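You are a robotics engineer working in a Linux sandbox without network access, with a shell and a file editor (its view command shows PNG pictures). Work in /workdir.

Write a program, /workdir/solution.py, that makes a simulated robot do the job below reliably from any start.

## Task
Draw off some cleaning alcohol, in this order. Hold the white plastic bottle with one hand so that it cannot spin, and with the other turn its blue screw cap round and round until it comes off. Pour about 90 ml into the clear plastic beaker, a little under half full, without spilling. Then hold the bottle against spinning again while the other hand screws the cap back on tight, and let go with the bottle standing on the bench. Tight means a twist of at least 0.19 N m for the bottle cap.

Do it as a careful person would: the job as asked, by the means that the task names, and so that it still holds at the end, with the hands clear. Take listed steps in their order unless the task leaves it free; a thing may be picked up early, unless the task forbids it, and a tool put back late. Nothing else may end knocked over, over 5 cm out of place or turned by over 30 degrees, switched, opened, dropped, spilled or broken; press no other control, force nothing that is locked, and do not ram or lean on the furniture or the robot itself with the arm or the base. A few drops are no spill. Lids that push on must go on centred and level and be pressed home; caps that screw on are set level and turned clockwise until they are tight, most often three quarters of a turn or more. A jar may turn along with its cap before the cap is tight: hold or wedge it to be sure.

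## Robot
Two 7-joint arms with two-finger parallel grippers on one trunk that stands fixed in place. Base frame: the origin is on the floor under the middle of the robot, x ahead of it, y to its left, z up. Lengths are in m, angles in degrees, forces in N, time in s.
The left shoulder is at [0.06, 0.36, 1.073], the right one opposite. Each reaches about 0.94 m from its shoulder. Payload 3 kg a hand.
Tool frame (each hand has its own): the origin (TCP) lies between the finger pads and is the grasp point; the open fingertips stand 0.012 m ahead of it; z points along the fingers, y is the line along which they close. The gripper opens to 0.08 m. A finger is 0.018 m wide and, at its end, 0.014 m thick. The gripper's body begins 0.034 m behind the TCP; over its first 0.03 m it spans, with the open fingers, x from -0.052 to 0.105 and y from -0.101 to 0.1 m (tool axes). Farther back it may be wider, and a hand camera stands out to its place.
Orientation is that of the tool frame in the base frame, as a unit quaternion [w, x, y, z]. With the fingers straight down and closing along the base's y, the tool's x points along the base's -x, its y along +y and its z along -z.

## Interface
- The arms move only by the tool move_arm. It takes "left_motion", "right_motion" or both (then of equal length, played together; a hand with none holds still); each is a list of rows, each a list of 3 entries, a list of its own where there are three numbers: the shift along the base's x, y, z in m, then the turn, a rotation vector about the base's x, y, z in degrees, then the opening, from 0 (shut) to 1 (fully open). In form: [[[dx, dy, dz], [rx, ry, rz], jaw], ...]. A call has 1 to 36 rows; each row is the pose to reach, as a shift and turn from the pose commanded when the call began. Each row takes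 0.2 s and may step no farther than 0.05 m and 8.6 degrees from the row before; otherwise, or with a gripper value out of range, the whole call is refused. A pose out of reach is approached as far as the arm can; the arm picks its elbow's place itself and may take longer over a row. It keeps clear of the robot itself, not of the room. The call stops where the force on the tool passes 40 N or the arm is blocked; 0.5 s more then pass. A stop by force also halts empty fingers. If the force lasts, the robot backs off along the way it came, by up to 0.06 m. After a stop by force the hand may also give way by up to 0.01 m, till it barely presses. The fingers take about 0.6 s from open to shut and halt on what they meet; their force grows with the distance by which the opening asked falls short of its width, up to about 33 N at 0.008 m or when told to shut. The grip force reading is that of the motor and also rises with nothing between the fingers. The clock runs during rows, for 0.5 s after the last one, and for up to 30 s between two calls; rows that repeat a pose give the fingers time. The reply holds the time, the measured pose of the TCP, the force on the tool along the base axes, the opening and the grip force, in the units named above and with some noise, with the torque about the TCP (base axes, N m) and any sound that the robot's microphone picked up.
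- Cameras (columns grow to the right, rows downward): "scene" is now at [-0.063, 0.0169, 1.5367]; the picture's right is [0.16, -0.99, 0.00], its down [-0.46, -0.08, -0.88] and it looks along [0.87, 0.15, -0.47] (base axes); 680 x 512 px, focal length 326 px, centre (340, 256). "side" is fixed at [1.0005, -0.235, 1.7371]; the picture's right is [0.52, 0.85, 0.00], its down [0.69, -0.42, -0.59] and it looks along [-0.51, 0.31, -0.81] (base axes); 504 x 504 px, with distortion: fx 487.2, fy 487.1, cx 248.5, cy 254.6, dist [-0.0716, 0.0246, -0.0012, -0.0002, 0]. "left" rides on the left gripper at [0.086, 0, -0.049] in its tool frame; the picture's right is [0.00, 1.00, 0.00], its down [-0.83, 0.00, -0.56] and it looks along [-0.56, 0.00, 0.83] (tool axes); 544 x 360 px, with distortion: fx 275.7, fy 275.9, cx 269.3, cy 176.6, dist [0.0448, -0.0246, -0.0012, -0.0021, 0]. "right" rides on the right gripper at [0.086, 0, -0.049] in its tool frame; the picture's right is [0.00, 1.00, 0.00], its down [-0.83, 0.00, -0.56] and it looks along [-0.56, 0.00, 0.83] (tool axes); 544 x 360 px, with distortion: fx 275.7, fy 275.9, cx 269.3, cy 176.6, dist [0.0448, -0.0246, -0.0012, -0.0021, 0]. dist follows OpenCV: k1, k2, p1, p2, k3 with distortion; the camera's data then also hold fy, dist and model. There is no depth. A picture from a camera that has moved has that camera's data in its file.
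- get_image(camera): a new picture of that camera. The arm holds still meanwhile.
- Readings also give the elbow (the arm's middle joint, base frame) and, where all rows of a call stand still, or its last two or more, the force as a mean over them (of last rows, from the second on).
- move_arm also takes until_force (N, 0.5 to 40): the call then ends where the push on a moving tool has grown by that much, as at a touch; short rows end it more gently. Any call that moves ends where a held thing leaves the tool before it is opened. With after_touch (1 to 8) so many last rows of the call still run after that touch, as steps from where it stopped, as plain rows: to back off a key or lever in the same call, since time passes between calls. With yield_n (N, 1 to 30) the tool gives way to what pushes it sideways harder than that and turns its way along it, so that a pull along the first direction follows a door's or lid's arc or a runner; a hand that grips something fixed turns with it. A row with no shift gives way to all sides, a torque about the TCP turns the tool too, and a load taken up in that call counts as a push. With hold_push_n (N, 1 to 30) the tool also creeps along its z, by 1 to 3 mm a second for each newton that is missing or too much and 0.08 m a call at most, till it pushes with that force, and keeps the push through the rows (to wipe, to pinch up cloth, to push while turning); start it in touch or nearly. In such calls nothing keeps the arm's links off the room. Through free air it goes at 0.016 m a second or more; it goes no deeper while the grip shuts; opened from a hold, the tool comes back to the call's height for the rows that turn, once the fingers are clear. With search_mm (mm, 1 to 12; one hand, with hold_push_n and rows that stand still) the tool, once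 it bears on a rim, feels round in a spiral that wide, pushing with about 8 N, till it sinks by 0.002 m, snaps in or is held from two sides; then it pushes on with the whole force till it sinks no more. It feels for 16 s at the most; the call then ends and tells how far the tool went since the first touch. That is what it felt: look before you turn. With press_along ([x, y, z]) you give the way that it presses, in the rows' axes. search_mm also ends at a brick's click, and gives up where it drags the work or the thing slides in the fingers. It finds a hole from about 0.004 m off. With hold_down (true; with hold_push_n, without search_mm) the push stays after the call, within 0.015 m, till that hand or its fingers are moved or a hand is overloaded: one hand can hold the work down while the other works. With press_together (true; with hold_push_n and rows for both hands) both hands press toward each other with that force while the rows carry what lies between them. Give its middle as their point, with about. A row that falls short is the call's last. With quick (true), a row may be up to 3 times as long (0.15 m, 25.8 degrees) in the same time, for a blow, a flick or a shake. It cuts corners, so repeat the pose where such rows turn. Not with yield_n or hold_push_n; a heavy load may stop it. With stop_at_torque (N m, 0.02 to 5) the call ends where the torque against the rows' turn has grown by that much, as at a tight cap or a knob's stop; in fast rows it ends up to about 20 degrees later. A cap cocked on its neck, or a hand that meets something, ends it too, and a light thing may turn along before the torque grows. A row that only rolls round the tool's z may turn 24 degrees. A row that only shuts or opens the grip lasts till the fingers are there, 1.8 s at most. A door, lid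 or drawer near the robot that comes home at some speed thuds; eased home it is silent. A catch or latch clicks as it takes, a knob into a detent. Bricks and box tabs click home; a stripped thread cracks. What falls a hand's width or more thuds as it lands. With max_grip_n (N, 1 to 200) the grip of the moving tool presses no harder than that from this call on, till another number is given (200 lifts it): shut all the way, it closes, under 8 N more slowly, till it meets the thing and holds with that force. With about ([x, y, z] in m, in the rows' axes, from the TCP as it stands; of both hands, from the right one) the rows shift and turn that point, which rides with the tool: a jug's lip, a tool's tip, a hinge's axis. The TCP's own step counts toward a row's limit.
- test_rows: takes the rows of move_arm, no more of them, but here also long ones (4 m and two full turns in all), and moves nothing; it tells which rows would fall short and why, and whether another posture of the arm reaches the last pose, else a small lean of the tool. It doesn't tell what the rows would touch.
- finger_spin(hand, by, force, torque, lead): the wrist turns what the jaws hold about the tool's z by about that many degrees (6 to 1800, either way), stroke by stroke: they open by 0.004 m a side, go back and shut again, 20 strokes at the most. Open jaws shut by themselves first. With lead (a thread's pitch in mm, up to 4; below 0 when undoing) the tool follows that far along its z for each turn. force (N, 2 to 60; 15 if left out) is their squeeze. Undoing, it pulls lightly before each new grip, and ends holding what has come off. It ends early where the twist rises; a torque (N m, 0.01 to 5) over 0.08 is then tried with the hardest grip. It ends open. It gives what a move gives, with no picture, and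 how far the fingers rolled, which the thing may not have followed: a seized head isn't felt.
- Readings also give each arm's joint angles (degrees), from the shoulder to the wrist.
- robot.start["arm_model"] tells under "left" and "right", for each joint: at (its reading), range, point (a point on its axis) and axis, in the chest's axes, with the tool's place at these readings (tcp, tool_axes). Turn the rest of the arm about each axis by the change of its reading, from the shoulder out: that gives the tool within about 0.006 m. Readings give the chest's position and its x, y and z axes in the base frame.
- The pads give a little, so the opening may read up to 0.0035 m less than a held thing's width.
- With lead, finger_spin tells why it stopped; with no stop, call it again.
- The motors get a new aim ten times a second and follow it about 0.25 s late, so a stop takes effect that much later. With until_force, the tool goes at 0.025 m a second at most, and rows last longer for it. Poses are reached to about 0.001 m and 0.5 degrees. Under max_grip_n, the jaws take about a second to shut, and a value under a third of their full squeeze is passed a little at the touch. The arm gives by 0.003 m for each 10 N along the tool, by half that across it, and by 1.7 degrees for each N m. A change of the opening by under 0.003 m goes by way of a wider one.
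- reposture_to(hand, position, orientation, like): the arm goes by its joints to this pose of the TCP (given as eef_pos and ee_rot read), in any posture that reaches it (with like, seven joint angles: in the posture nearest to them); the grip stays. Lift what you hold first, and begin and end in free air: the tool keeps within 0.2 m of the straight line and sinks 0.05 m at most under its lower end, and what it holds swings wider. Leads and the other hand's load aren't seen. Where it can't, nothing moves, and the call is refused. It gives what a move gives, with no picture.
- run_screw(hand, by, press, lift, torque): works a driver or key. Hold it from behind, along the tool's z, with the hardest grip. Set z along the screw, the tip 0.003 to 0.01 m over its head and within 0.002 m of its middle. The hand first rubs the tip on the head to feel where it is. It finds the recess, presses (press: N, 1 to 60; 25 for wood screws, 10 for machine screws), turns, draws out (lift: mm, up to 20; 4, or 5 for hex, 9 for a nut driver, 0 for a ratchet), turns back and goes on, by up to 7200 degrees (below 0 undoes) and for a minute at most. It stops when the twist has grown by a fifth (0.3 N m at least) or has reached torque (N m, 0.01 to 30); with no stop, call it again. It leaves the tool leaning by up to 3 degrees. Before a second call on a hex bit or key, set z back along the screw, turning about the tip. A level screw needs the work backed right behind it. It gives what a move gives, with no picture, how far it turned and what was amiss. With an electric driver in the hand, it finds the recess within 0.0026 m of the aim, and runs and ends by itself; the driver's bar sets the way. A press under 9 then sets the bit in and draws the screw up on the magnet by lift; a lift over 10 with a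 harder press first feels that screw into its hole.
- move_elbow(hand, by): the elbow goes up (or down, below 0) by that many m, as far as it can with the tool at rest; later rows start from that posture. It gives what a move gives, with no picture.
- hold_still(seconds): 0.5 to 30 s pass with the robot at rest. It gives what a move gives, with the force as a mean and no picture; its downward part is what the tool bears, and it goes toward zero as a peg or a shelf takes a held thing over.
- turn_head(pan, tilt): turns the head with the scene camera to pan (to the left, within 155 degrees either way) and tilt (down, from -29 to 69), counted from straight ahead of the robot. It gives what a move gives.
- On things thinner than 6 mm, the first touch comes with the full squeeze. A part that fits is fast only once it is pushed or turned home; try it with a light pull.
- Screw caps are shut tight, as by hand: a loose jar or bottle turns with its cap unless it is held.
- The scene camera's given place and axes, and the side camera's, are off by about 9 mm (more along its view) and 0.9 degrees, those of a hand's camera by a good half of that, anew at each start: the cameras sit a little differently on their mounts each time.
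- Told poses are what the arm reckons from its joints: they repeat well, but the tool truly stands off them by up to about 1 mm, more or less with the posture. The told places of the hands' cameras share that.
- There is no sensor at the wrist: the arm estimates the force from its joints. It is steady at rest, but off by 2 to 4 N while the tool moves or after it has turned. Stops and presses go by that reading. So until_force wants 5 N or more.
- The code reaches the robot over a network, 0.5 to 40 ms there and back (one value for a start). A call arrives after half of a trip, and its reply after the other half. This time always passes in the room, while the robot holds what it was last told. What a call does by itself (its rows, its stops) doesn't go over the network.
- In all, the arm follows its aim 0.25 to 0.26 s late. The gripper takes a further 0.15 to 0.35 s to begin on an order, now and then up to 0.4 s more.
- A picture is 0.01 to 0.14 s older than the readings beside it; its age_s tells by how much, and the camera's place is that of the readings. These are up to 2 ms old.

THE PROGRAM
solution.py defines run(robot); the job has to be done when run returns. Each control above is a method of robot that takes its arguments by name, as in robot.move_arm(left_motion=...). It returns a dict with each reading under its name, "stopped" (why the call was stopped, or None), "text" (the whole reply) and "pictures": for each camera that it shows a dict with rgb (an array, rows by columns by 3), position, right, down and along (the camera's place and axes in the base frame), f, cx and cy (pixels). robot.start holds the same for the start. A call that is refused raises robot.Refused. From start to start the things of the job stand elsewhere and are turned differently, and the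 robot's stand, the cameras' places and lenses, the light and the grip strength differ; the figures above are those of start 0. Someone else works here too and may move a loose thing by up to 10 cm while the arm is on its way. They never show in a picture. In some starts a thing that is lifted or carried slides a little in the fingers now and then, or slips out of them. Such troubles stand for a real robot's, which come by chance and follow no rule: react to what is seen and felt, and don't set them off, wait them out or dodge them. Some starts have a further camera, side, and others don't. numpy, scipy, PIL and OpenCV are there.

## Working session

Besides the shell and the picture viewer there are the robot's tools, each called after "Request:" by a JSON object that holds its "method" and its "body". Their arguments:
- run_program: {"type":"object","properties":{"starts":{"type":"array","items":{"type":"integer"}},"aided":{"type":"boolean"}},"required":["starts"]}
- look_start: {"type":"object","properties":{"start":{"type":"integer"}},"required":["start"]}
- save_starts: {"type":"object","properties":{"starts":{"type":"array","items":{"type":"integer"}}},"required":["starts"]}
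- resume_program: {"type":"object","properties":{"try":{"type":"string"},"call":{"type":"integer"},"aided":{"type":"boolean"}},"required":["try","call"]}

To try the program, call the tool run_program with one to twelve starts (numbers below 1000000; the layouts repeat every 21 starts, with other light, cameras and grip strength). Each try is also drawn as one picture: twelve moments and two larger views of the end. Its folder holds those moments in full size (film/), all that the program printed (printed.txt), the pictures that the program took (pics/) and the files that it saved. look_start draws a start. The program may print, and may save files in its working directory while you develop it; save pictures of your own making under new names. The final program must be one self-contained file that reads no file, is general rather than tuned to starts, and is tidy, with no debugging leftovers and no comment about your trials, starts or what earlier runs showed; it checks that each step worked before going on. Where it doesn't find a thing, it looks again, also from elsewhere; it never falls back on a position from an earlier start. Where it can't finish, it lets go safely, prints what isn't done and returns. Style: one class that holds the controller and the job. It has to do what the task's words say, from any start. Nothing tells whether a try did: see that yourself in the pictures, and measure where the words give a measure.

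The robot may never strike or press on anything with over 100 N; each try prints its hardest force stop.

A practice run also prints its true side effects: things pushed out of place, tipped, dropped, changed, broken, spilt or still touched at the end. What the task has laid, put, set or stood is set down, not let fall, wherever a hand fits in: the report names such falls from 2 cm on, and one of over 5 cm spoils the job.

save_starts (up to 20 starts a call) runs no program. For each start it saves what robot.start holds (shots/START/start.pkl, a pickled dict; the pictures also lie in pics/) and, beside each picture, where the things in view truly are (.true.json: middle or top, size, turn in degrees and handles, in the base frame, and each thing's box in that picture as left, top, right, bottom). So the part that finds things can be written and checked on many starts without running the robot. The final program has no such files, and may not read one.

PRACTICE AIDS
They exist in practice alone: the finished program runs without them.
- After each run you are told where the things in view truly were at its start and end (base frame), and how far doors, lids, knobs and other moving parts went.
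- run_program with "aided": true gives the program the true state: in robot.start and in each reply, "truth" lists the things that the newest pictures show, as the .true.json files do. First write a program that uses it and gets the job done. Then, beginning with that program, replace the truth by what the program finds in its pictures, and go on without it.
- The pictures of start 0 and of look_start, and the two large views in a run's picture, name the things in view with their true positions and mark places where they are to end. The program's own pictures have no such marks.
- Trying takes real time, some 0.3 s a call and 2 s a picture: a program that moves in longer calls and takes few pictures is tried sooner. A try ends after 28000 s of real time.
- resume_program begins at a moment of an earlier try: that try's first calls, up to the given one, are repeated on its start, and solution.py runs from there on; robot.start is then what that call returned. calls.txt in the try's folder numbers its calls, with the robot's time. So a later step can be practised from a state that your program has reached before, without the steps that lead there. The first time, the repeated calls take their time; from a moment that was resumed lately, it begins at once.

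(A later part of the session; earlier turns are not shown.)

```bash
cd /workdir && sed -n 1010,1290p solution.py
```

```text
    def plan_from_above(self, hand, posture, spots, costs, holder=None):
        """Ways from this posture to a cap on any of these spots, clear of the other arm in the holder's posture."""
        position, axes = (part[0] for part in forward(self.arms[hand], posture)[:2])
        options = choices(np.c_[spots, costs], np.arange(-160, 161, 20))
        turned = aim(bearing_of(axes[:, 0]) + options[:, 4], 90.0)
        path = [(position, axes), (at_height(options[:, :3], position[2]), turned),
                (options[:, :3] + CAP_GRIP * UP, turned)]
        other_arm, ignore = None, ("bottle", "cap")
        if holder is not None:
            centres, radii = self.balls_of(OTHER[hand], holder)
            other_arm = centres, radii - 0.015  # an arm at rest may be passed more closely
        to_above, above = self.rehearse(hand, posture, path[:2], gripper_balls(0.05), ignore)
        down, end = self.rehearse(hand, above, path[1:], gripper_balls(0.05), ignore, other_arm)
        return feasible(np.maximum(to_above, down) + options[:, 3] + np.abs(options[:, 4]) / 600,
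                        foot=options[:, :3], axes=turned, start=above, end=end)

    def gaps_at_cap(self, hand, holders):
        """How clear this hand can keep, in picking up the cap, of the other arm in each of the holders' postures."""
        cap = self.place["cap"]
        position, axes = self.sighting_poses(hand, cap)[-1]
        posture = seeded(self.arms[hand], FROM_ABOVE + QUARTER_ROLL, position[None], axes)
        others = arm_balls(self.arms[OTHER[hand]], holders, gripper_balls(0.058, HOLD_HEIGHT))
        gaps = np.zeros(len(holders))
        for way in self.plan_from_above(hand, posture, [cap], [0]):
            own = self.balls_of(hand, np.linspace(way.start, way.end, 4), gripper=(0.05,))
            gaps = np.maximum(gaps, gap_between(*others, *own))
        return gaps

    def plan_stations(self, hand, feet):
        """Ways for this hand to hold the bottle at any of these feet while the other one works the cap."""
        shoulder = self.arms[OTHER[hand]].points[0]
        feet = feet[apart(feet, shoulder) < REACH_FROM_ABOVE]
        if not len(feet):
            return []
        plans = self.plan_grips(hand, feet, [HOLD_HEIGHT])
        for_cap = {tuple(foot): self.cap_spots(OTHER[hand], foot)[1].min(initial=9) * self.capped for foot in feet}
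        for plan in plans:
            plan.cost += 0.6 * for_cap[tuple(plan.foot)] + 3 * apart(plan.foot, self.place["bottle"])
            plan.cost += 0.5 * shortfall(-apart(plan.foot, shoulder), -REACH_FROM_ABOVE, -0.68)
            plan.cost += 0.5 * shortfall(self.to_edge[map_cell(plan.foot)], 0, 0.11)
        if plans and "cap" in self.place:
            for plan, gap in zip(plans, self.gaps_at_cap(OTHER[hand], np.array([plan.end for plan in plans]))):
                crowding = 100 * max(0, 0.25 - apart(plan.foot, self.place["cap"]))
                plan.cost += min(shortfall(gap, 0.026, 0.06), CAP_BLOCKED + crowding)
        plans = [plan for plan in plans if plan.cost < HOPELESS]
        plans.sort(key=lambda plan: plan.cost)
        for wrist in (1, -1) if self.to_pour else ():
            alike = [plan for plan in plans if np.sign(plan.end[4]) == wrist]
            pours = self.plan_pours(hand, alike[0].end) if alike else []
            for plan in alike:
                plan.cost += min(pours[0].cost, 4) if pours else 4
        return plans

    def station_here(self):
        """The best way to hold the bottle where it stands; a hopeless one if there is none."""
        plans = [plan for hand in SIDE for plan in self.plan_stations(hand, self.place["bottle"][None])]
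        return min(plans, key=lambda plan: plan.cost, default=SimpleNamespace(cost=HOPELESS))

    # ------------------------------------------------------------ handling the bottle

    def take_bottle(self, plan):
        hand, axes = plan.hand, aim(plan.bearing, 0.0)

        def path():
            return self.grip_path(self.place["bottle"] + plan.height * UP, axes)

        self.park(OTHER[hand])
        self.travel(hand, path()[0], plan.start)
        for leg, share in ((0, 0.4), (0, 1), (1, 0.45)):
            self.move(hand, between(*path()[leg:leg + 2], share), pace=0.6)
            view = self.look(hand)
            past_bottle = without(view, (BODY, CAP_ON), self.confirm("bottle", view))
            self.confirm("beaker", past_bottle, may_be_hidden=True, slack=0.03)
        self.move(hand, between(*path()[1:], 0.45), path()[2], pace=0.4)
        lie = upright_lie(plan.height)
        self.grip = SimpleNamespace(hand=hand, height=plan.height, lie=lie, known_lie=lie, first_seen=lie,
                                    aloft=False, rescues=0)
        self.jaws(hand, 0.064, 0.0)
        if not self.holds(hand, 0.058):
            raise RuntimeError("the fingers didn't close on the bottle")
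        near = np.arange(-0.009, 0.0091, 0.003)
        guesses = lie + choices(near, near / 3, near, [0], [0])
        self.grip.first_seen = self.see_in_hand(hand, self.bottle_parts(), lie, guesses)
        if np.abs(self.grip.first_seen - lie).max() > 0.007:
            raise RuntimeError("the bottle isn't in the middle of the fingers")

    def carry(self, *poses, watcher=None):
        """Moves the bottle gently, with a look every few centimetres; the hand makes up for small slides."""
        hand, lie = self.grip.hand, self.grip.lie
        self.grip.aloft = True
        for start, end in zip((self.pose(hand),) + poses, poses):
            legs = strides(start, end, 0.09, 50) if strides(start, end, 0.002, 1) > 1 else 0
            for leg in range(1, legs + 1):
                position, axes = between(start, end, leg / legs)
                self.move(hand, (position - axes[:, 0] * (self.grip.lie - lie)[0], axes), pace=0.6)
                self.check_grip()
                if watcher:
                    self.confirm("beaker", self.look(watcher), may_be_hidden=True)

    def set_down(self, plan):
        hand = self.grip.hand
        self.carry(*self.carry_path(self.pose(hand), self.grip.lie, plan.foot, plan.bearing, plan.lift)[1:3])
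        self.move(hand, self.carry_path(self.pose(hand), self.grip.lie, plan.foot, plan.bearing, 0.007)[2], pace=0.4)
        if not self.touch_down(hand, 0.016):
            raise RuntimeError("the bottle didn't meet the bench")
        self.place["bottle"], self.grip.aloft = plan.foot, False
        self.let_go()

    def release(self, hand):
        """Opens the fingers little by little, till the bottle stands clear of both.

        A pad that clings to the bottle is freed by a light pinch; if that doesn't do, the hand follows the bottle.
        """
        for again, pinch in enumerate((3, 3, 6, 12, 3, 3)):
            width = self.reading[f"{hand}_gripper_width"]
            self.jaws(hand, *np.minimum(width + np.array([0.004, 0.008]), 0.08))
            self.jaws(hand, 0.08, max_grip_n=200)
            aside = self.off_centre(hand)
            if abs(aside) < 0.007:
                return
            self.jaws(hand, 0.064)
            if again:
                position, axes = self.pose(hand)
                self.move(hand, (position + aside / 2 * heading(bearing_of(axes[:, 1])), axes), pace=0.25)
            self.jaws(hand, 0.0, 0.0, max_grip_n=pinch)
        raise RuntimeError("the bottle clings to a finger")

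    def let_go(self):
        """Releases the standing bottle and withdraws. Gives a last view of it."""
        hand = self.grip.hand
        self.park(OTHER[hand])
        self.release(hand)
        self.grip = None
        back, axes = self.grip_path(*self.pose(hand))[1]
        self.move(hand, (back, axes), (at_height(back, max(back[2], self.bench + 0.088)), axes), pace=0.4)
        view = self.look(hand)
        self.rise(hand)
        self.confirm("bottle", view, slack=0.025)
        return view

    def fetch(self, cost_here):
        """Carries the bottle to a place that suits both hands, if that is worth it. Tells whether it did."""
        spots = self.free_spots(0.08, ("bottle",))[::2]
        spots = spots[np.abs(spots[:, 1]) < 0.24]
        stations = sorted((plan for hand in SIDE for plan in self.plan_stations(hand, spots)),
                          key=lambda plan: plan.cost)
        feet = np.array(list(dict.fromkeys(tuple(plan.foot) for plan in stations))[:8])
        worth = {tuple(plan.foot): plan.cost for plan in reversed(stations)}
        plans = []
        for hand in SIDE if stations else ():
            for grip in self.plan_grips(hand, [self.place["bottle"]], (HOLD_HEIGHT, 0.078, 0.086))[:8]:
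                grip.cost += 0.4 + 70 * (grip.height - HOLD_HEIGHT)
                for carry in self.plan_carries(hand, grip.end, upright_lie(grip.height), feet):
                    cost = grip.cost + carry.cost + worth[tuple(carry.foot)]
                    plans.append(SimpleNamespace(grip=grip, carry=carry, cost=cost))
        plan = min(plans, key=lambda plan: plan.cost, default=None)
        if plan is None or plan.cost > cost_here:
            return False
        self.take_bottle(plan.grip)
        self.set_down(plan.carry)
        return True

    def hold_for_capping(self):
        """Holds the bottle on the bench where the other hand reaches its cap. Gives that other hand."""
        plan = self.station_here()
        if plan.cost > (2.5 if self.capped else 9) and self.fetch(plan.cost):
            plan = self.station_here()
        if plan.cost >= (HOPELESS if self.capped else CAP_BLOCKED):
            raise RuntimeError("found no way to hold the bottle with its cap in reach")
        self.take_bottle(plan)
        return OTHER[self.grip.hand]

    def hold_for_pouring(self):
        """Takes the bottle anew unless the present grip suits. Gives the plans for pouring and for watching."""
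        plan, watch = self.plan_watched_pour() if self.grip else (None, None)
        if plan is None or plan.cost > 4.5:
            if self.grip:
                self.let_go()
            grips = [grip for hand in SIDE for grip in self.plan_grips(hand, [self.place["bottle"]], [HOLD_HEIGHT])]
            tried, usable = [], []
            for grip in sorted(grips, key=lambda grip: grip.cost):
                tried.append((grip.hand, np.sign(grip.end[4])))
                if tried.count(tried[-1]) <= 2 or not usable:
                    for pour in self.plan_pours(grip.hand, grip.end)[:1]:
                        grip.cost += pour.cost
                        usable.append(grip)
            self.take_bottle(cheapest(usable, "pour into the beaker"))
            plan, watch = self.plan_watched_pour()
        if plan is None:
            raise RuntimeError("found no way to watch the beaker while pouring")
        return plan, watch

    # ------------------------------------------------------------ handling the cap

    def tip_path(self, first, last, lift):
        """Down to a fallen cap, over with it and away. It is taken and left at a foot, bearing and pitch each."""
        over = np.concatenate([last[..., :4], first[..., 4:]], -1)
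        stages = [(first, 0.12), (first, 0.04), (first, 0), (first, lift),
                  (over, lift), (last, 0.016), (last, 0.001), (last, 0.12)]
        return [(at_height(hold[..., :3], self.bench + TIP_HEIGHT + rise), aim(hold[..., 3], hold[..., 4]))
                for hold, rise in stages]

    def plan_tips(self, hand, options):
        """The feasible ones among these arguments of tip_path."""
        if not options:
            return []
        options = np.array(options)
        first, last, lift = options[:, :5], options[:, 5:10], options[:, 10]
        path, plans = self.tip_path(first, last, lift), []
        path = [self.overhead(hand, *path[0]), *path, self.overhead(hand, *path[-1])]
        for seed in (FROM_ABOVE - QUARTER_ROLL, FROM_ABOVE + QUARTER_ROLL):
            start = seeded(self.arms[hand], seed, *path[0])
            cost = self.rehearse(hand, start, path, gripper_balls(0.05), ("cap",))[0]
            cost += 8 * lift + 5 * apart(last[:, :3], self.place["cap"])
            plans += feasible(cost, hand=[hand] * len(cost), first=first, last=last, lift=lift, start=start)
        return sorted(plans, key=lambda plan: plan.cost)

    def plan_righting(self, hand):
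        """Steps that bring the fallen cap to a roomy place and tip it over till its open end is down; else none."""
        spots, costs = self.cap_spots(hand, self.place["bottle"])
        spots = spots[np.argsort(costs)[:np.sum(costs < HOPELESS):3]]
        bearings, tips = range(-120, 121, 30), []
        if self.cap_faces[2] > 0.5:
            tips = self.plan_tips(hand, [[*place, 115, *place, 32, 0.016] for place in choices(spots, bearings)])[:1]
            spots = [tip.last[:3] for tip in tips]
        if abs(self.cap_faces[2]) < 0.5:
            holds = [(bearing_of(-self.cap_faces), pitch, bearing, 32) for pitch in (100, 80) for bearing in bearings]
        else:
            holds = [(bearing, pitch) * 2 for bearing in range(-180, 180, 20) for pitch in (90, 65, 45)]
        brings = self.plan_tips(hand, [[*self.place["cap"], *hold[:2], *spot, *hold[2:], lift]
                                       for hold, spot, lift in product(holds, spots[:10], (0.03, 0.16))])
        return brings[:1] + 2 * tips if brings else []

    def tip_cap(self, plan):
        hand = plan.hand
        self.park(OTHER[hand])
        above, near = self.tip_path(np.r_[self.place["cap"], plan.first[3:]], plan.last, plan.lift)[:2]
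        self.travel(hand, self.overhead(hand, *above), plan.start)
        self.jaws(hand, 0.05)
        self.move(hand, above, near, pace=0.7)
        self.confirm_cap(hand)
        path = self.tip_path(np.r_[self.place["cap"], plan.first[3:]], plan.last, plan.lift)
        self.grip_cap(hand, path[2][0] - CAP_GRIP * UP, path[2][1])
        self.move(hand, *path[3:7], pace=0.5)
        self.jaws(hand, 0.034, 0.038, 0.05)
        self.move(hand, path[7], pace=0.5)
        self.jaws(hand, 0.08)
        turn = path[6][1] @ path[2][1].T
        self.place["cap"] = at_height(plan.last[:3] + turn @ UP * (0.008 - TIP_HEIGHT) * self.cap_faces[2], self.bench)
        self.cap_faces = turn @ self.cap_faces

    def right_cap(self):
        """Sees to it that the loose cap lies with its open end down, where it can be picked up."""
        if self.cap_faces[2] < -0.5 and not CAP_BLOCKED <= self.station_here().cost < HOPELESS:
            return
        foot = self.place["bottle"][None]
        for hand in sorted(SIDE, key=lambda hand: -len(self.plan_stations(OTHER[hand], foot))):
            if steps := self.plan_righting(hand):
                break
        else:
            self.fetch(HOPELESS)
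            raise RuntimeError("there was no room to get at the fallen cap")
        for plan in steps:
            self.tip_cap(plan)
        self.cap_faces = -UP

    def grip_cap(self, hand, foot, axes):
        self.move(hand, (foot + CAP_GRIP * UP, axes), pace=0.25)
        self.jaws(hand, 0.036, 0.0)
        if not self.holds(hand, 0.032):
            raise RuntimeError("the fingers didn't close on the cap")

    def lay_cap_aside(self):
        hand = self.cap_hand
        spots, costs = self.cap_spots(hand, self.place["bottle"])
        best = np.argsort(costs)[:60]
        plans = self.plan_from_above(hand, self.posture(hand), spots[best], costs[best], self.posture(OTHER[hand]))
        plan = cheapest(plans, "lay the cap aside")
        self.move(hand, (at_height(plan.foot, self.pose(hand)[0][2]), plan.axes), pace=0.5)
        self.move(hand, (plan.foot + (CAP_GRIP + 0.012) * UP, plan.axes), pace=0.6)
```

```bash
cd /workdir && sed -n 1290,1515p solution.py
```

```text
        self.move(hand, (plan.foot + (CAP_GRIP + 0.012) * UP, plan.axes), pace=0.6)
        self.touch_down(hand, 0.018)
        self.place["cap"], self.cap_hand = plan.foot, None
        self.jaws(hand, 0.034, 0.038, 0.05)
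        self.move(hand, (plan.foot + 0.06 * UP, plan.axes), pace=0.4)
        self.confirm_cap(hand)
        self.opening[hand] = 0.08
        self.rise(hand)

    def pick_up_cap(self, hand):
        """Grips the cap that lies on the bench. Gives its lie in the fingers as the camera sees it."""
        cap = self.place["cap"] = at_height(self.sight(hand, CAP, self.place["cap"]), self.bench)
        plans = self.plan_from_above(hand, self.posture(hand), [cap], [0], self.posture(OTHER[hand]))
        axes = cheapest(plans, "pick up the cap").axes
        self.opening[hand] = 0.05
        self.move(hand, (cap + SIGHT_HEIGHT * UP, axes), (cap + 0.05 * UP, axes), pace=0.8)
        self.confirm_cap(hand)
        self.grip_cap(hand, self.place["cap"] + 0.001 * UP, axes)
        near = np.arange(-0.006, 0.0061, 0.003)
        first_seen = self.see_in_hand(hand, HELD_CAP, CAP_LIE, CAP_LIE + choices(near, near / 3, near, [0], [0]))
        self.cap_hand = hand
        return first_seen

    def set_cap_on(self, hand, neck, first_seen):
        """Brings the held cap over the neck of a bottle with that foot and lowers it onto the thread."""
        position, axes = self.pose(hand)
        self.move(hand, (position + 0.015 * UP, axes), pace=0.25)
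        self.move(hand, *[(at_height(over, self.bench + CAP_CARRY), axes) for over in (position, neck)], pace=0.5)
        near = np.arange(-0.012, 0.0121, 0.003)
        guesses = first_seen + choices(near, [0], near, near * 30, [0])
        slide = self.see_in_hand(hand, HELD_CAP, first_seen, guesses) - first_seen
        if not self.holds(hand, 0.032) or np.any(np.abs(slide[:4]) > [0.007, 0.004, 0.009, 0.12]):
            raise RuntimeError("the cap has slid in the fingers")
        on_seat = neck + (CAP_SEAT + CAP_GRIP + 0.001) * UP - axes @ np.where(np.abs(slide) > 0.0015, slide, 0)[:3]
        self.move(hand, (on_seat + 0.019 * UP, axes), pace=0.3)
        self.touch_down(hand, 0.021)
        if self.pose(hand)[0][2] > on_seat[2] + 0.007:
            self.follow(hand, [self.pose(hand)] * 3, hold_push_n=8, search_mm=6)
        if self.pose(hand)[0][2] > on_seat[2] + 0.007:
            self.move(hand, (at_height(self.pose(hand)[0], self.bench + CAP_CARRY), axes), pace=0.3)
            raise RuntimeError("the cap didn't go over the neck")
        self.cap_hand, self.capped = None, True
        self.jaws(hand, 0.035, 0.05)

    def check_seat(self, view):
        """Checks in a view from the side that the cap has come all the way down."""
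        foot, _ = find([view], (BODY, RING), self.place["bottle"], 0.008, free_height=True)
        rise, score = cap_rise([view], foot, 0.001)
        if score < 0.15 or rise > 0.0008:
            raise RuntimeError("the cap isn't seen down on its seat")

    # ------------------------------------------------------------ the job

    def uncap(self):
        hand = self.hold_for_capping()
        cap = self.sight(hand, CAP, self.place["bottle"] + CAP_SEAT * UP)
        axes = aim(bearing_of(self.pose(hand)[1][:, 0]), 90.0)
        self.opening[hand] = 0.05
        self.move(hand, (cap + 0.04 * UP, axes), pace=0.6)
        self.grip_cap(hand, cap, axes)
        for force in (30, 45, 60):
            self.reading = self.robot.finger_spin(hand=hand, by=-720, force=force, lead=-THREAD_PITCH_MM)
            if "come off" in (self.reading["stopped"] or ""):
                break
        else:
            raise RuntimeError("the cap didn't come off")
        self.jaws(hand, 0.0)
        position, axes = self.pose(hand)
        self.move(hand, (at_height(position, self.bench + CAP_CARRY), axes), pace=0.25)
        self.cap_hand, self.capped = hand, False
        if not self.holds(hand, 0.032):
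            raise RuntimeError("the cap has slipped")
        self.lay_cap_aside()

    def poured_ml(self, hand):
        """What this hand's camera sees in the beaker."""
        for _ in range(3):
            view = self.look(hand)
            seen = liquid_ml(view, self.confirm("beaker", view))
            if seen > self.most_seen_ml - 15:
                self.most_seen_ml = max(self.most_seen_ml, seen)
                return seen
        raise RuntimeError("the liquid in the beaker isn't seen clearly")

    def tilt_till_enough(self, style):
        """Tilts the bottle step by step, by less as less is missing."""
        hand, tilt, missing = self.grip.hand, self.dry_tilt, WANTED_ML - self.most_seen_ml
        while missing > 3:
            tilt += np.clip(0.55 * missing / ML_PER_DEGREE, 0.4, 2.5)
            if tilt > 100:
                raise RuntimeError("no more liquid is seen to arrive in the beaker")
            self.move(hand, self.pour_pose(self.grip.lie, style, tilt), pace=0.25)
            self.dry_tilt = max(self.dry_tilt, tilt - 3)
            self.wait(3.5)
            self.check_grip()
            missing = WANTED_ML - self.poured_ml(OTHER[hand])

    def retrace(self, keep=0):
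        while len(self.way_back) > keep:
            self.move(*self.way_back.pop(), pace=0.6)
            self.wait(1)

    def pour(self):
        plan, watch = self.hold_for_pouring()
        hand, watcher = self.grip.hand, OTHER[self.grip.hand]
        home = SimpleNamespace(foot=self.place["bottle"], bearing=bearing_of(self.pose(hand)[1][:, 2]), lift=plan.lift)

        def tilt_to(tilt):
            self.carry(self.pour_pose(self.grip.lie, plan.style, tilt), watcher=watcher)
            self.way_back.append((hand, self.pose(hand)))

        self.travel(watcher, watch.high, watch.start)
        self.confirm("beaker", self.look(watcher), may_be_hidden=True)
        self.carry(*plan.path[1:3], watcher=watcher)
        tilt_to(0)
        tilt_to(45)
        self.way_back.insert(1, (watcher, watch.high))
        self.move(watcher, watch.low, pace=0.8)
        while self.poured_ml(watcher) < WANTED_ML - 7:
            tilt_to(65)
            self.tilt_till_enough(plan.style)
            self.retrace(keep=3)
        self.to_pour = False
        self.retrace()
        self.check_grip()
        self.set_down(home)

    def recap(self):
        hand = self.hold_for_capping()
        neck = at_height(self.sight(hand, RING, self.place["bottle"]), self.bench)
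        self.set_cap_on(hand, neck, self.pick_up_cap(hand))
        self.grip_cap(hand, neck + (CAP_SEAT + 0.004) * UP, aim(bearing_of(self.pose(hand)[1][:, 0]), 90.0))
        self.opening[hand] = 0.05
        for force in (30, 45, 60):
            self.reading = self.robot.finger_spin(hand=hand, by=720, force=force, torque=TIGHT_NM, lead=THREAD_PITCH_MM)
            if "torque asked" in (self.reading["stopped"] or ""):
                break
        else:
            raise RuntimeError("the cap didn't get tight")
        self.check_seat(self.let_go())
        self.tightened = True

    def stand_bottle_nearby(self):
        """Sets a lifted bottle down on the nearest free place, or where it came from.

        It goes straight down if it has sunk onto the bench, hangs by its neck, or can't be brought elsewhere.
        """
        grip, hand = self.grip, self.grip.hand
        grip.rescues += 1
        in_control = self.holds(hand, 0.058) and grip.rescues < 5
        if in_control:
            self.check_grip()
        position, axes = self.pose(hand)
        foot, axis = stance((position, axes), grip.lie)
        below = at_height(position, self.bench)
        if not in_control or (foot[2] < self.bench + 0.005 and axis[2] > 0.99):
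            self.touch_down(hand, position[2] - self.bench - HOLD_HEIGHT + 0.003)
            self.place["bottle"], grip.aloft = below, False
            return
        if self.doubt:
            self.carry((position + (self.bench + LIFTS[-1] - foot[2]) * UP, axes))
        spots = self.free_spots(0.06, ("bottle",))
        spots = np.vstack([self.place["bottle"], spots[np.argsort(apart(spots, below))[:30]]])
        plans = self.plan_carries(hand, self.posture(hand), grip.lie, spots)
        for plan in plans:
            plan.cost += 8 * apart(plan.foot, below) + 5 * apart(plan.foot, self.place["bottle"])
        if not plans:
            self.doubt = {name: doubt / 2 for name, doubt in self.doubt.items()}
        self.set_down(cheapest(plans, "set the bottle down"))

    def clear_hands(self):
        """Sets down whatever is held and takes both hands away."""
        self.retrace()
        if self.cap_hand and self.reading[f"{self.cap_hand}_gripper_width"] > 0.01:
            self.lay_cap_aside()
        self.cap_hand = None
        for hand in SIDE:
            if not (self.grip and self.grip.hand == hand):
                self.jaws(hand, max(self.opening[hand], 0.05))
                self.park(hand)
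                self.jaws(hand, 0.08)
        if self.grip and self.grip.aloft and self.reading[f"{self.grip.hand}_gripper_width"] > 0.015:
            self.stand_bottle_nearby()
        if self.grip:
            self.let_go()
        for hand in SIDE:
            self.park(hand)

    def give_up(self):
        """Lets go as gently as it still can, and tells what isn't done."""
        with suppress(RuntimeError, self.robot.Refused):
            self.clear_hands()
        for hand in SIDE:
            with suppress(RuntimeError, self.robot.Refused):
                if self.opening[hand] == 0:
                    self.touch_down(hand, self.pose(hand)[0][2] - self.bench)
                    self.jaws(hand, 0.08)
                self.rise(hand)
        left = [("pouring 90 ml into the beaker", self.to_pour), ("screwing the cap back on tight", not self.tightened)]
        print("Not done:", "; ".join(step for step, undone in left if undone) or "seeing the bottle stand free")

    def run(self):
        for self.setbacks in range(ATTEMPTS):
            try:
                if self.setbacks:
                    self.clear_hands()
                self.survey(SURVEY_SHIFTS[self.setbacks % len(SURVEY_SHIFTS)])
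                if self.capped and not self.tightened:
                    self.uncap()
                if self.to_pour:
                    self.pour()
                elif self.grip:
                    self.let_go()
                if not self.tightened:
                    self.right_cap()
                    self.recap()
                self.clear_hands()
                print(f"Done: about {self.most_seen_ml:.0f} ml are in the beaker and the cap is tight.")
                return
            except (RuntimeError, self.robot.Refused) as trouble:
                print(f"Setback: {trouble}")
        self.give_up()


def run(robot):
    AlcoholJob(robot).run()
```

Request:
{"method": "run_program", "body": {"starts": [215,216,217,218,219,220,221,222,223,224,225,226]}}

```text
start 215: the program ran to its end; ended at 487 s after 251 calls; force stops 0; side effects: none; picture: runs/046_start215/film.png
truly, at the start (base frame, m): isopropanol bottle middle [0.834, 0.127, 0.976], turned -130.0 degrees; plastic beaker middle [0.661, 0.078, 0.942], turned -33.0 degrees; parts scale tare button middle [0.712, -0.305, 0.921], slid to -0.0 (shut 0.0, open 0.002); parts scale middle [0.798, -0.25, 0.911], turned -90.0 degrees; bottle cap middle [0.834, 0.127, 1.045], turned -130.0 degrees
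truly, at the end (base frame, m): isopropanol bottle middle [0.68, 0.199, 0.976], turned -123.0 degrees; plastic beaker middle [0.661, 0.078, 0.942], turned -33.0 degrees; bottle cap middle [0.68, 0.199, 1.046], turned 45.0 degrees
truly, parts that move: parts scale tare button slides from 0 (shut) to 2 (open) mm: -0 at the start, -0 to -0 on the way, -0 at the end; left rework bench drawer slides from 0 (shut) to 415 (open) mm: 0 at the start, 0 to 0 on the way, 0 at the end
Done: about 92 ml are in the beaker and the cap is tight.

start 216: the program ran to its end; ended at 398 s after 207 calls; force stops 0; side effects: none; picture: runs/046_start216/film.png
truly, at the start (base frame, m): isopropanol bottle middle [0.669, 0.125, 0.976], turned 94.0 degrees; plastic beaker middle [0.765, 0.079, 0.942], turned -109.0 degrees; bottle cap middle [0.669, 0.125, 1.045], turned 94.0 degrees
truly, at the end (base frame, m): isopropanol bottle middle [0.67, 0.126, 0.976], turned 95.0 degrees; plastic beaker middle [0.765, 0.079, 0.942], turned -109.0 degrees; bottle cap middle [0.67, 0.126, 1.046], turned -90.0 degrees; parts scale tare button middle [0.712, -0.355, 0.921], slid to -0.0 (shut 0.0, open 0.002)
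truly, parts that move: left rework bench drawer slides from 0 (shut) to 415 (open) mm: 0 at the start, 0 to 0 on the way, 0 at the end; parts scale tare button slides from 0 (shut) to 2 (open) mm: -0 at the start, -0 to -0 on the way, -0 at the end
Done: about 92 ml are in the beaker and the cap is tight.

start 217: the program ran to its end; ended at 587 s after 326 calls; force stops 0; side effects: none; picture: runs/046_start217/film.png
truly, at the start (base frame, m): isopropanol bottle middle [0.793, -0.026, 0.976], turned -122.0 degrees; plastic beaker middle [0.639, -0.139, 0.942], turned -97.0 degrees; parts scale tare button middle [0.712, -0.355, 0.921], slid to -0.0 (shut 0.0, open 0.002); bottle cap middle [0.793, -0.026, 1.045], turned -122.0 degrees; parts scale middle [0.798, -0.3, 0.911], turned -90.0 degrees; brass spacer middle [0.821, -0.5, 0.906], turned 15.0 degrees; brass spacer middle [0.787, -0.565, 0.906], turned 62.0 degrees
truly, at the end (base frame, m): isopropanol bottle middle [0.678, 0.024, 0.976], turned -113.0 degrees; plastic beaker middle [0.639, -0.139, 0.942], turned -97.0 degrees; parts scale tare button middle [0.712, -0.355, 0.921], slid to -0.0 (shut 0.0, open 0.002)
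truly, parts that move: parts scale tare button slides from 0 (shut) to 2 (open) mm: -0 at the start, -0 to -0 on the way, -0 at the end; left rework bench drawer slides from 0 (shut) to 415 (open) mm: 0 at the start, 0 to 0 on the way, 0 at the end
Setback: the left hand didn't get there (stopped in row 13 (left hand): the held thing left the tool; the commanded pose is now the measured one)
Done: about 87 ml are in the beaker and the cap is tight.

start 218: the program ran to its end; ended at 475 s after 251 calls; force stops 0; side effects: none; picture: runs/046_start218/film.png
truly, at the start (base frame, m): isopropanol bottle middle [0.855, 0.182, 0.976], turned 58.0 degrees; plastic beaker middle [0.726, 0.107, 0.942], turned -161.0 degrees; bottle cap middle [0.855, 0.182, 1.045], turned 58.0 degrees
truly, at the end (base frame, m): isopropanol bottle middle [0.679, 0.22, 0.976], turned 58.0 degrees; plastic beaker middle [0.726, 0.107, 0.942], turned -161.0 degrees; bottle cap middle [0.679, 0.22, 1.046], turned -145.0 degrees
truly, parts that move: left rework bench drawer slides from 0 (shut) to 415 (open) mm: 0 at the start, 0 to 0 on the way, 0 at the end; parts scale tare button slides from 0 (shut) to 2 (open) mm: -0 at the start, -0 to -0 on the way, -0 at the end
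Done: about 92 ml are in the beaker and the cap is tight.

start 219: the program ran to its end; ended at 462 s after 246 calls; force stops 0; side effects: none; picture: runs/046_start219/film.png
truly, at the start (base frame, m): isopropanol bottle middle [0.78, -0.095, 0.976], turned 65.0 degrees; plastic beaker middle [0.885, -0.022, 0.942], turned 14.0 degrees; bottle cap middle [0.78, -0.095, 1.045], turned 65.0 degrees; parts scale tare button middle [0.712, -0.355, 0.921], slid to -0.0 (shut 0.0, open 0.002)
truly, at the end (base frame, m): isopropanol bottle middle [0.677, 0.029, 0.976], turned 63.0 degrees; plastic beaker middle [0.885, -0.022, 0.942], turned 14.0 degrees; parts scale tare button middle [0.712, -0.355, 0.921], slid to -0.0 (shut 0.0, open 0.002)
truly, parts that move: parts scale tare button slides from 0 (shut) to 2 (open) mm: -0 at the start, -0 to -0 on the way, -0 at the end; left rework bench drawer slides from 0 (shut) to 415 (open) mm: 0 at the start, 0 to 0 on the way, 0 at the end
Done: about 87 ml are in the beaker and the cap is tight.

start 220: the program ran to its end; ended at 483 s after 256 calls; force stops 0; side effects: none; picture: runs/046_start220/film.png
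truly, at the start (base frame, m): isopropanol bottle middle [0.831, 0.019, 0.976], turned 49.0 degrees; plastic beaker middle [0.781, -0.1, 0.942], turned 123.0 degrees; parts scale tare button middle [0.762, -0.305, 0.921], slid to -0.0 (shut 0.0, open 0.002); bottle cap middle [0.831, 0.019, 1.045], turned 49.0 degrees; parts scale middle [0.848, -0.25, 0.911], turned -90.0 degrees
truly, at the end (base frame, m): isopropanol bottle middle [0.72, 0.148, 0.976], turned 54.0 degrees; plastic beaker middle [0.781, -0.1, 0.942], turned 123.0 degrees; bottle cap middle [0.72, 0.148, 1.046], turned -130.0 degrees
truly, parts that move: parts scale tare button slides from 0 (shut) to 2 (open) mm: -0 at the start, -0 to -0 on the way, -0 at the end; left rework bench drawer slides from 0 (shut) to 415 (open) mm: 0 at the start, 0 to 0 on the way, 0 at the end; right rework bench drawer slides from 0 (shut) to 415 (open) mm: 0 at the start, 0 to 0 on the way, 0 at the end
Done: about 89 ml are in the beaker and the cap is tight.

start 221: the program ran to its end; ended at 554 s after 306 calls; force stops 0; side effects: none; picture: runs/046_start221/film.png
truly, at the start (base frame, m): isopropanol bottle middle [0.859, -0.056, 0.976], turned 147.0 degrees; plastic beaker middle [0.734, 0.038, 0.942], turned 136.0 degrees; parts scale tare button middle [0.662, -0.255, 0.921], slid to -0.0 (shut 0.0, open 0.002); bottle cap middle [0.859, -0.056, 1.045], turned 147.0 degrees; parts scale middle [0.748, -0.2, 0.911], turned -90.0 degrees
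truly, at the end (base frame, m): isopropanol bottle middle [0.628, -0.026, 0.976], turned 169.0 degrees; plastic beaker middle [0.734, 0.038, 0.942], turned 136.0 degrees; parts scale tare button middle [0.662, -0.255, 0.921], slid to -0.0 (shut 0.0, open 0.002)
truly, parts that move: parts scale tare button slides from 0 (shut) to 2 (open) mm: -0 at the start, -0 to -0 on the way, -0 at the end; left rework bench drawer slides from 0 (shut) to 415 (open) mm: 0 at the start, 0 to 0 on the way, 0 at the end; right rework bench drawer slides from 0 (shut) to 415 (open) mm: 0 at the start, 0 to 0 on the way, 0 at the end
Setback: the bottle has slid in the fingers
Done: about 90 ml are in the beaker and the cap is tight.

start 222: the program ran to its end; ended at 430 s after 230 calls; force stops 0; side effects: none; picture: runs/046_start222/film.png
truly, at the start (base frame, m): isopropanol bottle middle [0.657, 0.022, 0.976], turned -172.0 degrees; plastic beaker middle [0.634, -0.181, 0.942], turned -112.0 degrees; bottle cap middle [0.657, 0.022, 1.045], turned -172.0 degrees; parts scale tare button middle [0.712, -0.305, 0.921], slid to -0.0 (shut 0.0, open 0.002)
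truly, at the end (base frame, m): isopropanol bottle middle [0.66, 0.024, 0.976], turned -165.0 degrees; plastic beaker middle [0.634, -0.181, 0.942], turned -113.0 degrees; parts scale tare button middle [0.712, -0.305, 0.921], slid to -0.0 (shut 0.0, open 0.002)
truly, parts that move: parts scale tare button slides from 0 (shut) to 2 (open) mm: -0 at the start, -0 to -0 on the way, -0 at the end; left rework bench drawer slides from 0 (shut) to 415 (open) mm: 0 at the start, 0 to 0 on the way, 0 at the end; right rework bench drawer slides from 0 (shut) to 415 (open) mm: 0 at the start, 0 to 0 on the way, 0 at the end
Done: about 87 ml are in the beaker and the cap is tight.

start 223: the program ran to its end; ended at 438 s after 221 calls; force stops 0; side effects: none; picture: runs/046_start223/film.png
truly, at the start (base frame, m): isopropanol bottle middle [0.715, -0.032, 0.976], turned -116.0 degrees; plastic beaker middle [0.746, 0.117, 0.942], turned -105.0 degrees; bottle cap middle [0.715, -0.032, 1.045], turned -116.0 degrees; parts scale tare button middle [0.712, -0.305, 0.921], slid to -0.0 (shut 0.0, open 0.002); parts scale middle [0.798, -0.25, 0.911], turned -90.0 degrees
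truly, at the end (base frame, m): isopropanol bottle middle [0.716, -0.032, 0.976], turned -115.0 degrees; plastic beaker middle [0.746, 0.117, 0.942], turned -105.0 degrees; parts scale tare button middle [0.712, -0.305, 0.921], slid to -0.0 (shut 0.0, open 0.002)
truly, parts that move: parts scale tare button slides from 0 (shut) to 2 (open) mm: -0 at the start, -0 to -0 on the way, -0 at the end; left rework bench drawer slides from 0 (shut) to 415 (open) mm: 0 at the start, 0 to 0 on the way, 0 at the end; right rework bench drawer slides from 0 (shut) to 415 (open) mm: 0 at the start, 0 to 0 on the way, 0 at the end
Done: about 93 ml are in the beaker and the cap is tight.

start 224: the program ran to its end; ended at 445 s after 232 calls; force stops 0; side effects: none; picture: runs/046_start224/film.png
truly, at the start (base frame, m): isopropanol bottle middle [0.664, 0.297, 0.976], turned -141.0 degrees; plastic beaker middle [0.797, -0.107, 0.942], turned -139.0 degrees; bottle cap middle [0.664, 0.297, 1.045], turned -141.0 degrees; parts scale tare button middle [0.662, -0.305, 0.921], slid to -0.0 (shut 0.0, open 0.002); parts scale middle [0.748, -0.25, 0.911], turned -90.0 degrees
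truly, at the end (base frame, m): isopropanol bottle middle [0.665, 0.298, 0.976], turned -139.0 degrees; plastic beaker middle [0.797, -0.107, 0.942], turned -139.0 degrees; bottle cap middle [0.665, 0.298, 1.046], turned -54.0 degrees; parts scale tare button middle [0.662, -0.305, 0.921], slid to -0.0 (shut 0.0, open 0.002)
truly, parts that move: parts scale tare button slides from 0 (shut) to 2 (open) mm: -0 at the start, -0 to -0 on the way, -0 at the end; left rework bench drawer slides from 0 (shut) to 415 (open) mm: 0 at the start, 0 to 0 on the way, 0 at the end
Done: about 89 ml are in the beaker and the cap is tight.

start 225: the program ran to its end; ended at 425 s after 227 calls; force stops 0; side effects: none; picture: runs/046_start225/film.png
truly, at the start (base frame, m): isopropanol bottle middle [0.629, 0.296, 0.976], turned -132.0 degrees; plastic beaker middle [0.835, -0.03, 0.942], turned 6.0 degrees; bottle cap middle [0.629, 0.296, 1.045], turned -132.0 degrees
truly, at the end (base frame, m): isopropanol bottle middle [0.63, 0.297, 0.976], turned -141.0 degrees; plastic beaker middle [0.835, -0.03, 0.942], turned 6.0 degrees; bottle cap middle [0.63, 0.297, 1.046], turned 9.0 degrees
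truly, parts that move: left rework bench drawer slides from 0 (shut) to 415 (open) mm: 0 at the start, 0 to 0 on the way, 0 at the end; parts scale tare button slides from 0 (shut) to 2 (open) mm: -0 at the start, -0 to -0 on the way, -0 at the end; right rework bench drawer slides from 0 (shut) to 415 (open) mm: 0 at the start, 0 to 0 on the way, 0 at the end
Done: about 92 ml are in the beaker and the cap is tight.

start 226: the program ran to its end; ended at 485 s after 256 calls; force stops 0; side effects: none; picture: runs/046_start226/film.png
truly, at the start (base frame, m): isopropanol bottle middle [0.776, -0.051, 0.976], turned -49.0 degrees; plastic beaker middle [0.955, -0.205, 0.942], turned -179.0 degrees; bottle cap middle [0.776, -0.051, 1.045], turned -49.0 degrees; parts scale tare button middle [0.662, -0.305, 0.921], slid to -0.0 (shut 0.0, open 0.002); parts scale middle [0.748, -0.25, 0.911], turned -90.0 degrees
truly, at the end (base frame, m): isopropanol bottle middle [0.655, 0.023, 0.976], turned -47.0 degrees; plastic beaker middle [0.955, -0.205, 0.942], turned -179.0 degrees; parts scale tare button middle [0.662, -0.305, 0.921], slid to -0.0 (shut 0.0, open 0.002)
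truly, parts that move: parts scale tare button slides from 0 (shut) to 2 (open) mm: -0 at the start, -0 to -0 on the way, -0 at the end; left rework bench drawer slides from 0 (shut) to 415 (open) mm: 0 at the start, 0 to 0 on the way, 0 at the end; right rework bench drawer slides from 0 (shut) to 415 (open) mm: 0 at the start, 0 to 0 on the way, 0 at the end
Done: about 91 ml are in the beaker and the cap is tight.
```

```bash
cd /workdir && python dev/ends.py 046 <<EOF
215 0.68 0.199 0.661 0.078
216 0.67 0.126 0.765 0.079
217 0.678 0.024 0.639 -0.139
218 0.679 0.22 0.726 0.107
219 0.677 0.029 0.885 -0.022
220 0.72 0.148 0.781 -0.1
221 0.628 -0.026 0.734 0.038
222 0.66 0.024 0.634 -0.181
223 0.716 -0.032 0.746 0.117
224 0.665 0.298 0.797 -0.107
225 0.63 0.297 0.835 -0.03
226 0.655 0.023 0.955 -0.205
EOF
md5sum solution.py runs/046_start215/solution.py runs/045_start203/solution.py; grep -n -A14 finger_spin runs/046_start217/calls.txt | head -24
```

```text
dddf5c2c56edc1f0981fe34b5f57cf39  solution.py
dddf5c2c56edc1f0981fe34b5f57cf39  runs/046_start215/solution.py
dddf5c2c56edc1f0981fe34b5f57cf39  runs/045_start203/solution.py
78:78 156.8 s finger_spin
79-79 158.3 s move_arm
80-80 160.0 s move_arm
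81-81 160.9 s move_arm
82-82 167.4 s move_arm
83-83 170.4 s move_arm
84-84 171.3 s move_arm
85-85 176.2 s move_arm
86-86 177.6 s move_arm
87-87 178.9 s move_arm
88-88 180.2 s move_arm
89-89 182.2 s move_arm
90-90 182.2 s get_image
91-91 185.3 s move_arm
92-92 186.2 s move_arm
--
308:308 559.5 s finger_spin
309-309 561.9 s move_arm
310-310 563.8 s reposture_to
311-311 565.8 s reposture_to
312-312 567.1 s move_arm
313-313 568.5 s move_arm
314-314 569.6 s move_arm
315-315 569.6 s get_image
```

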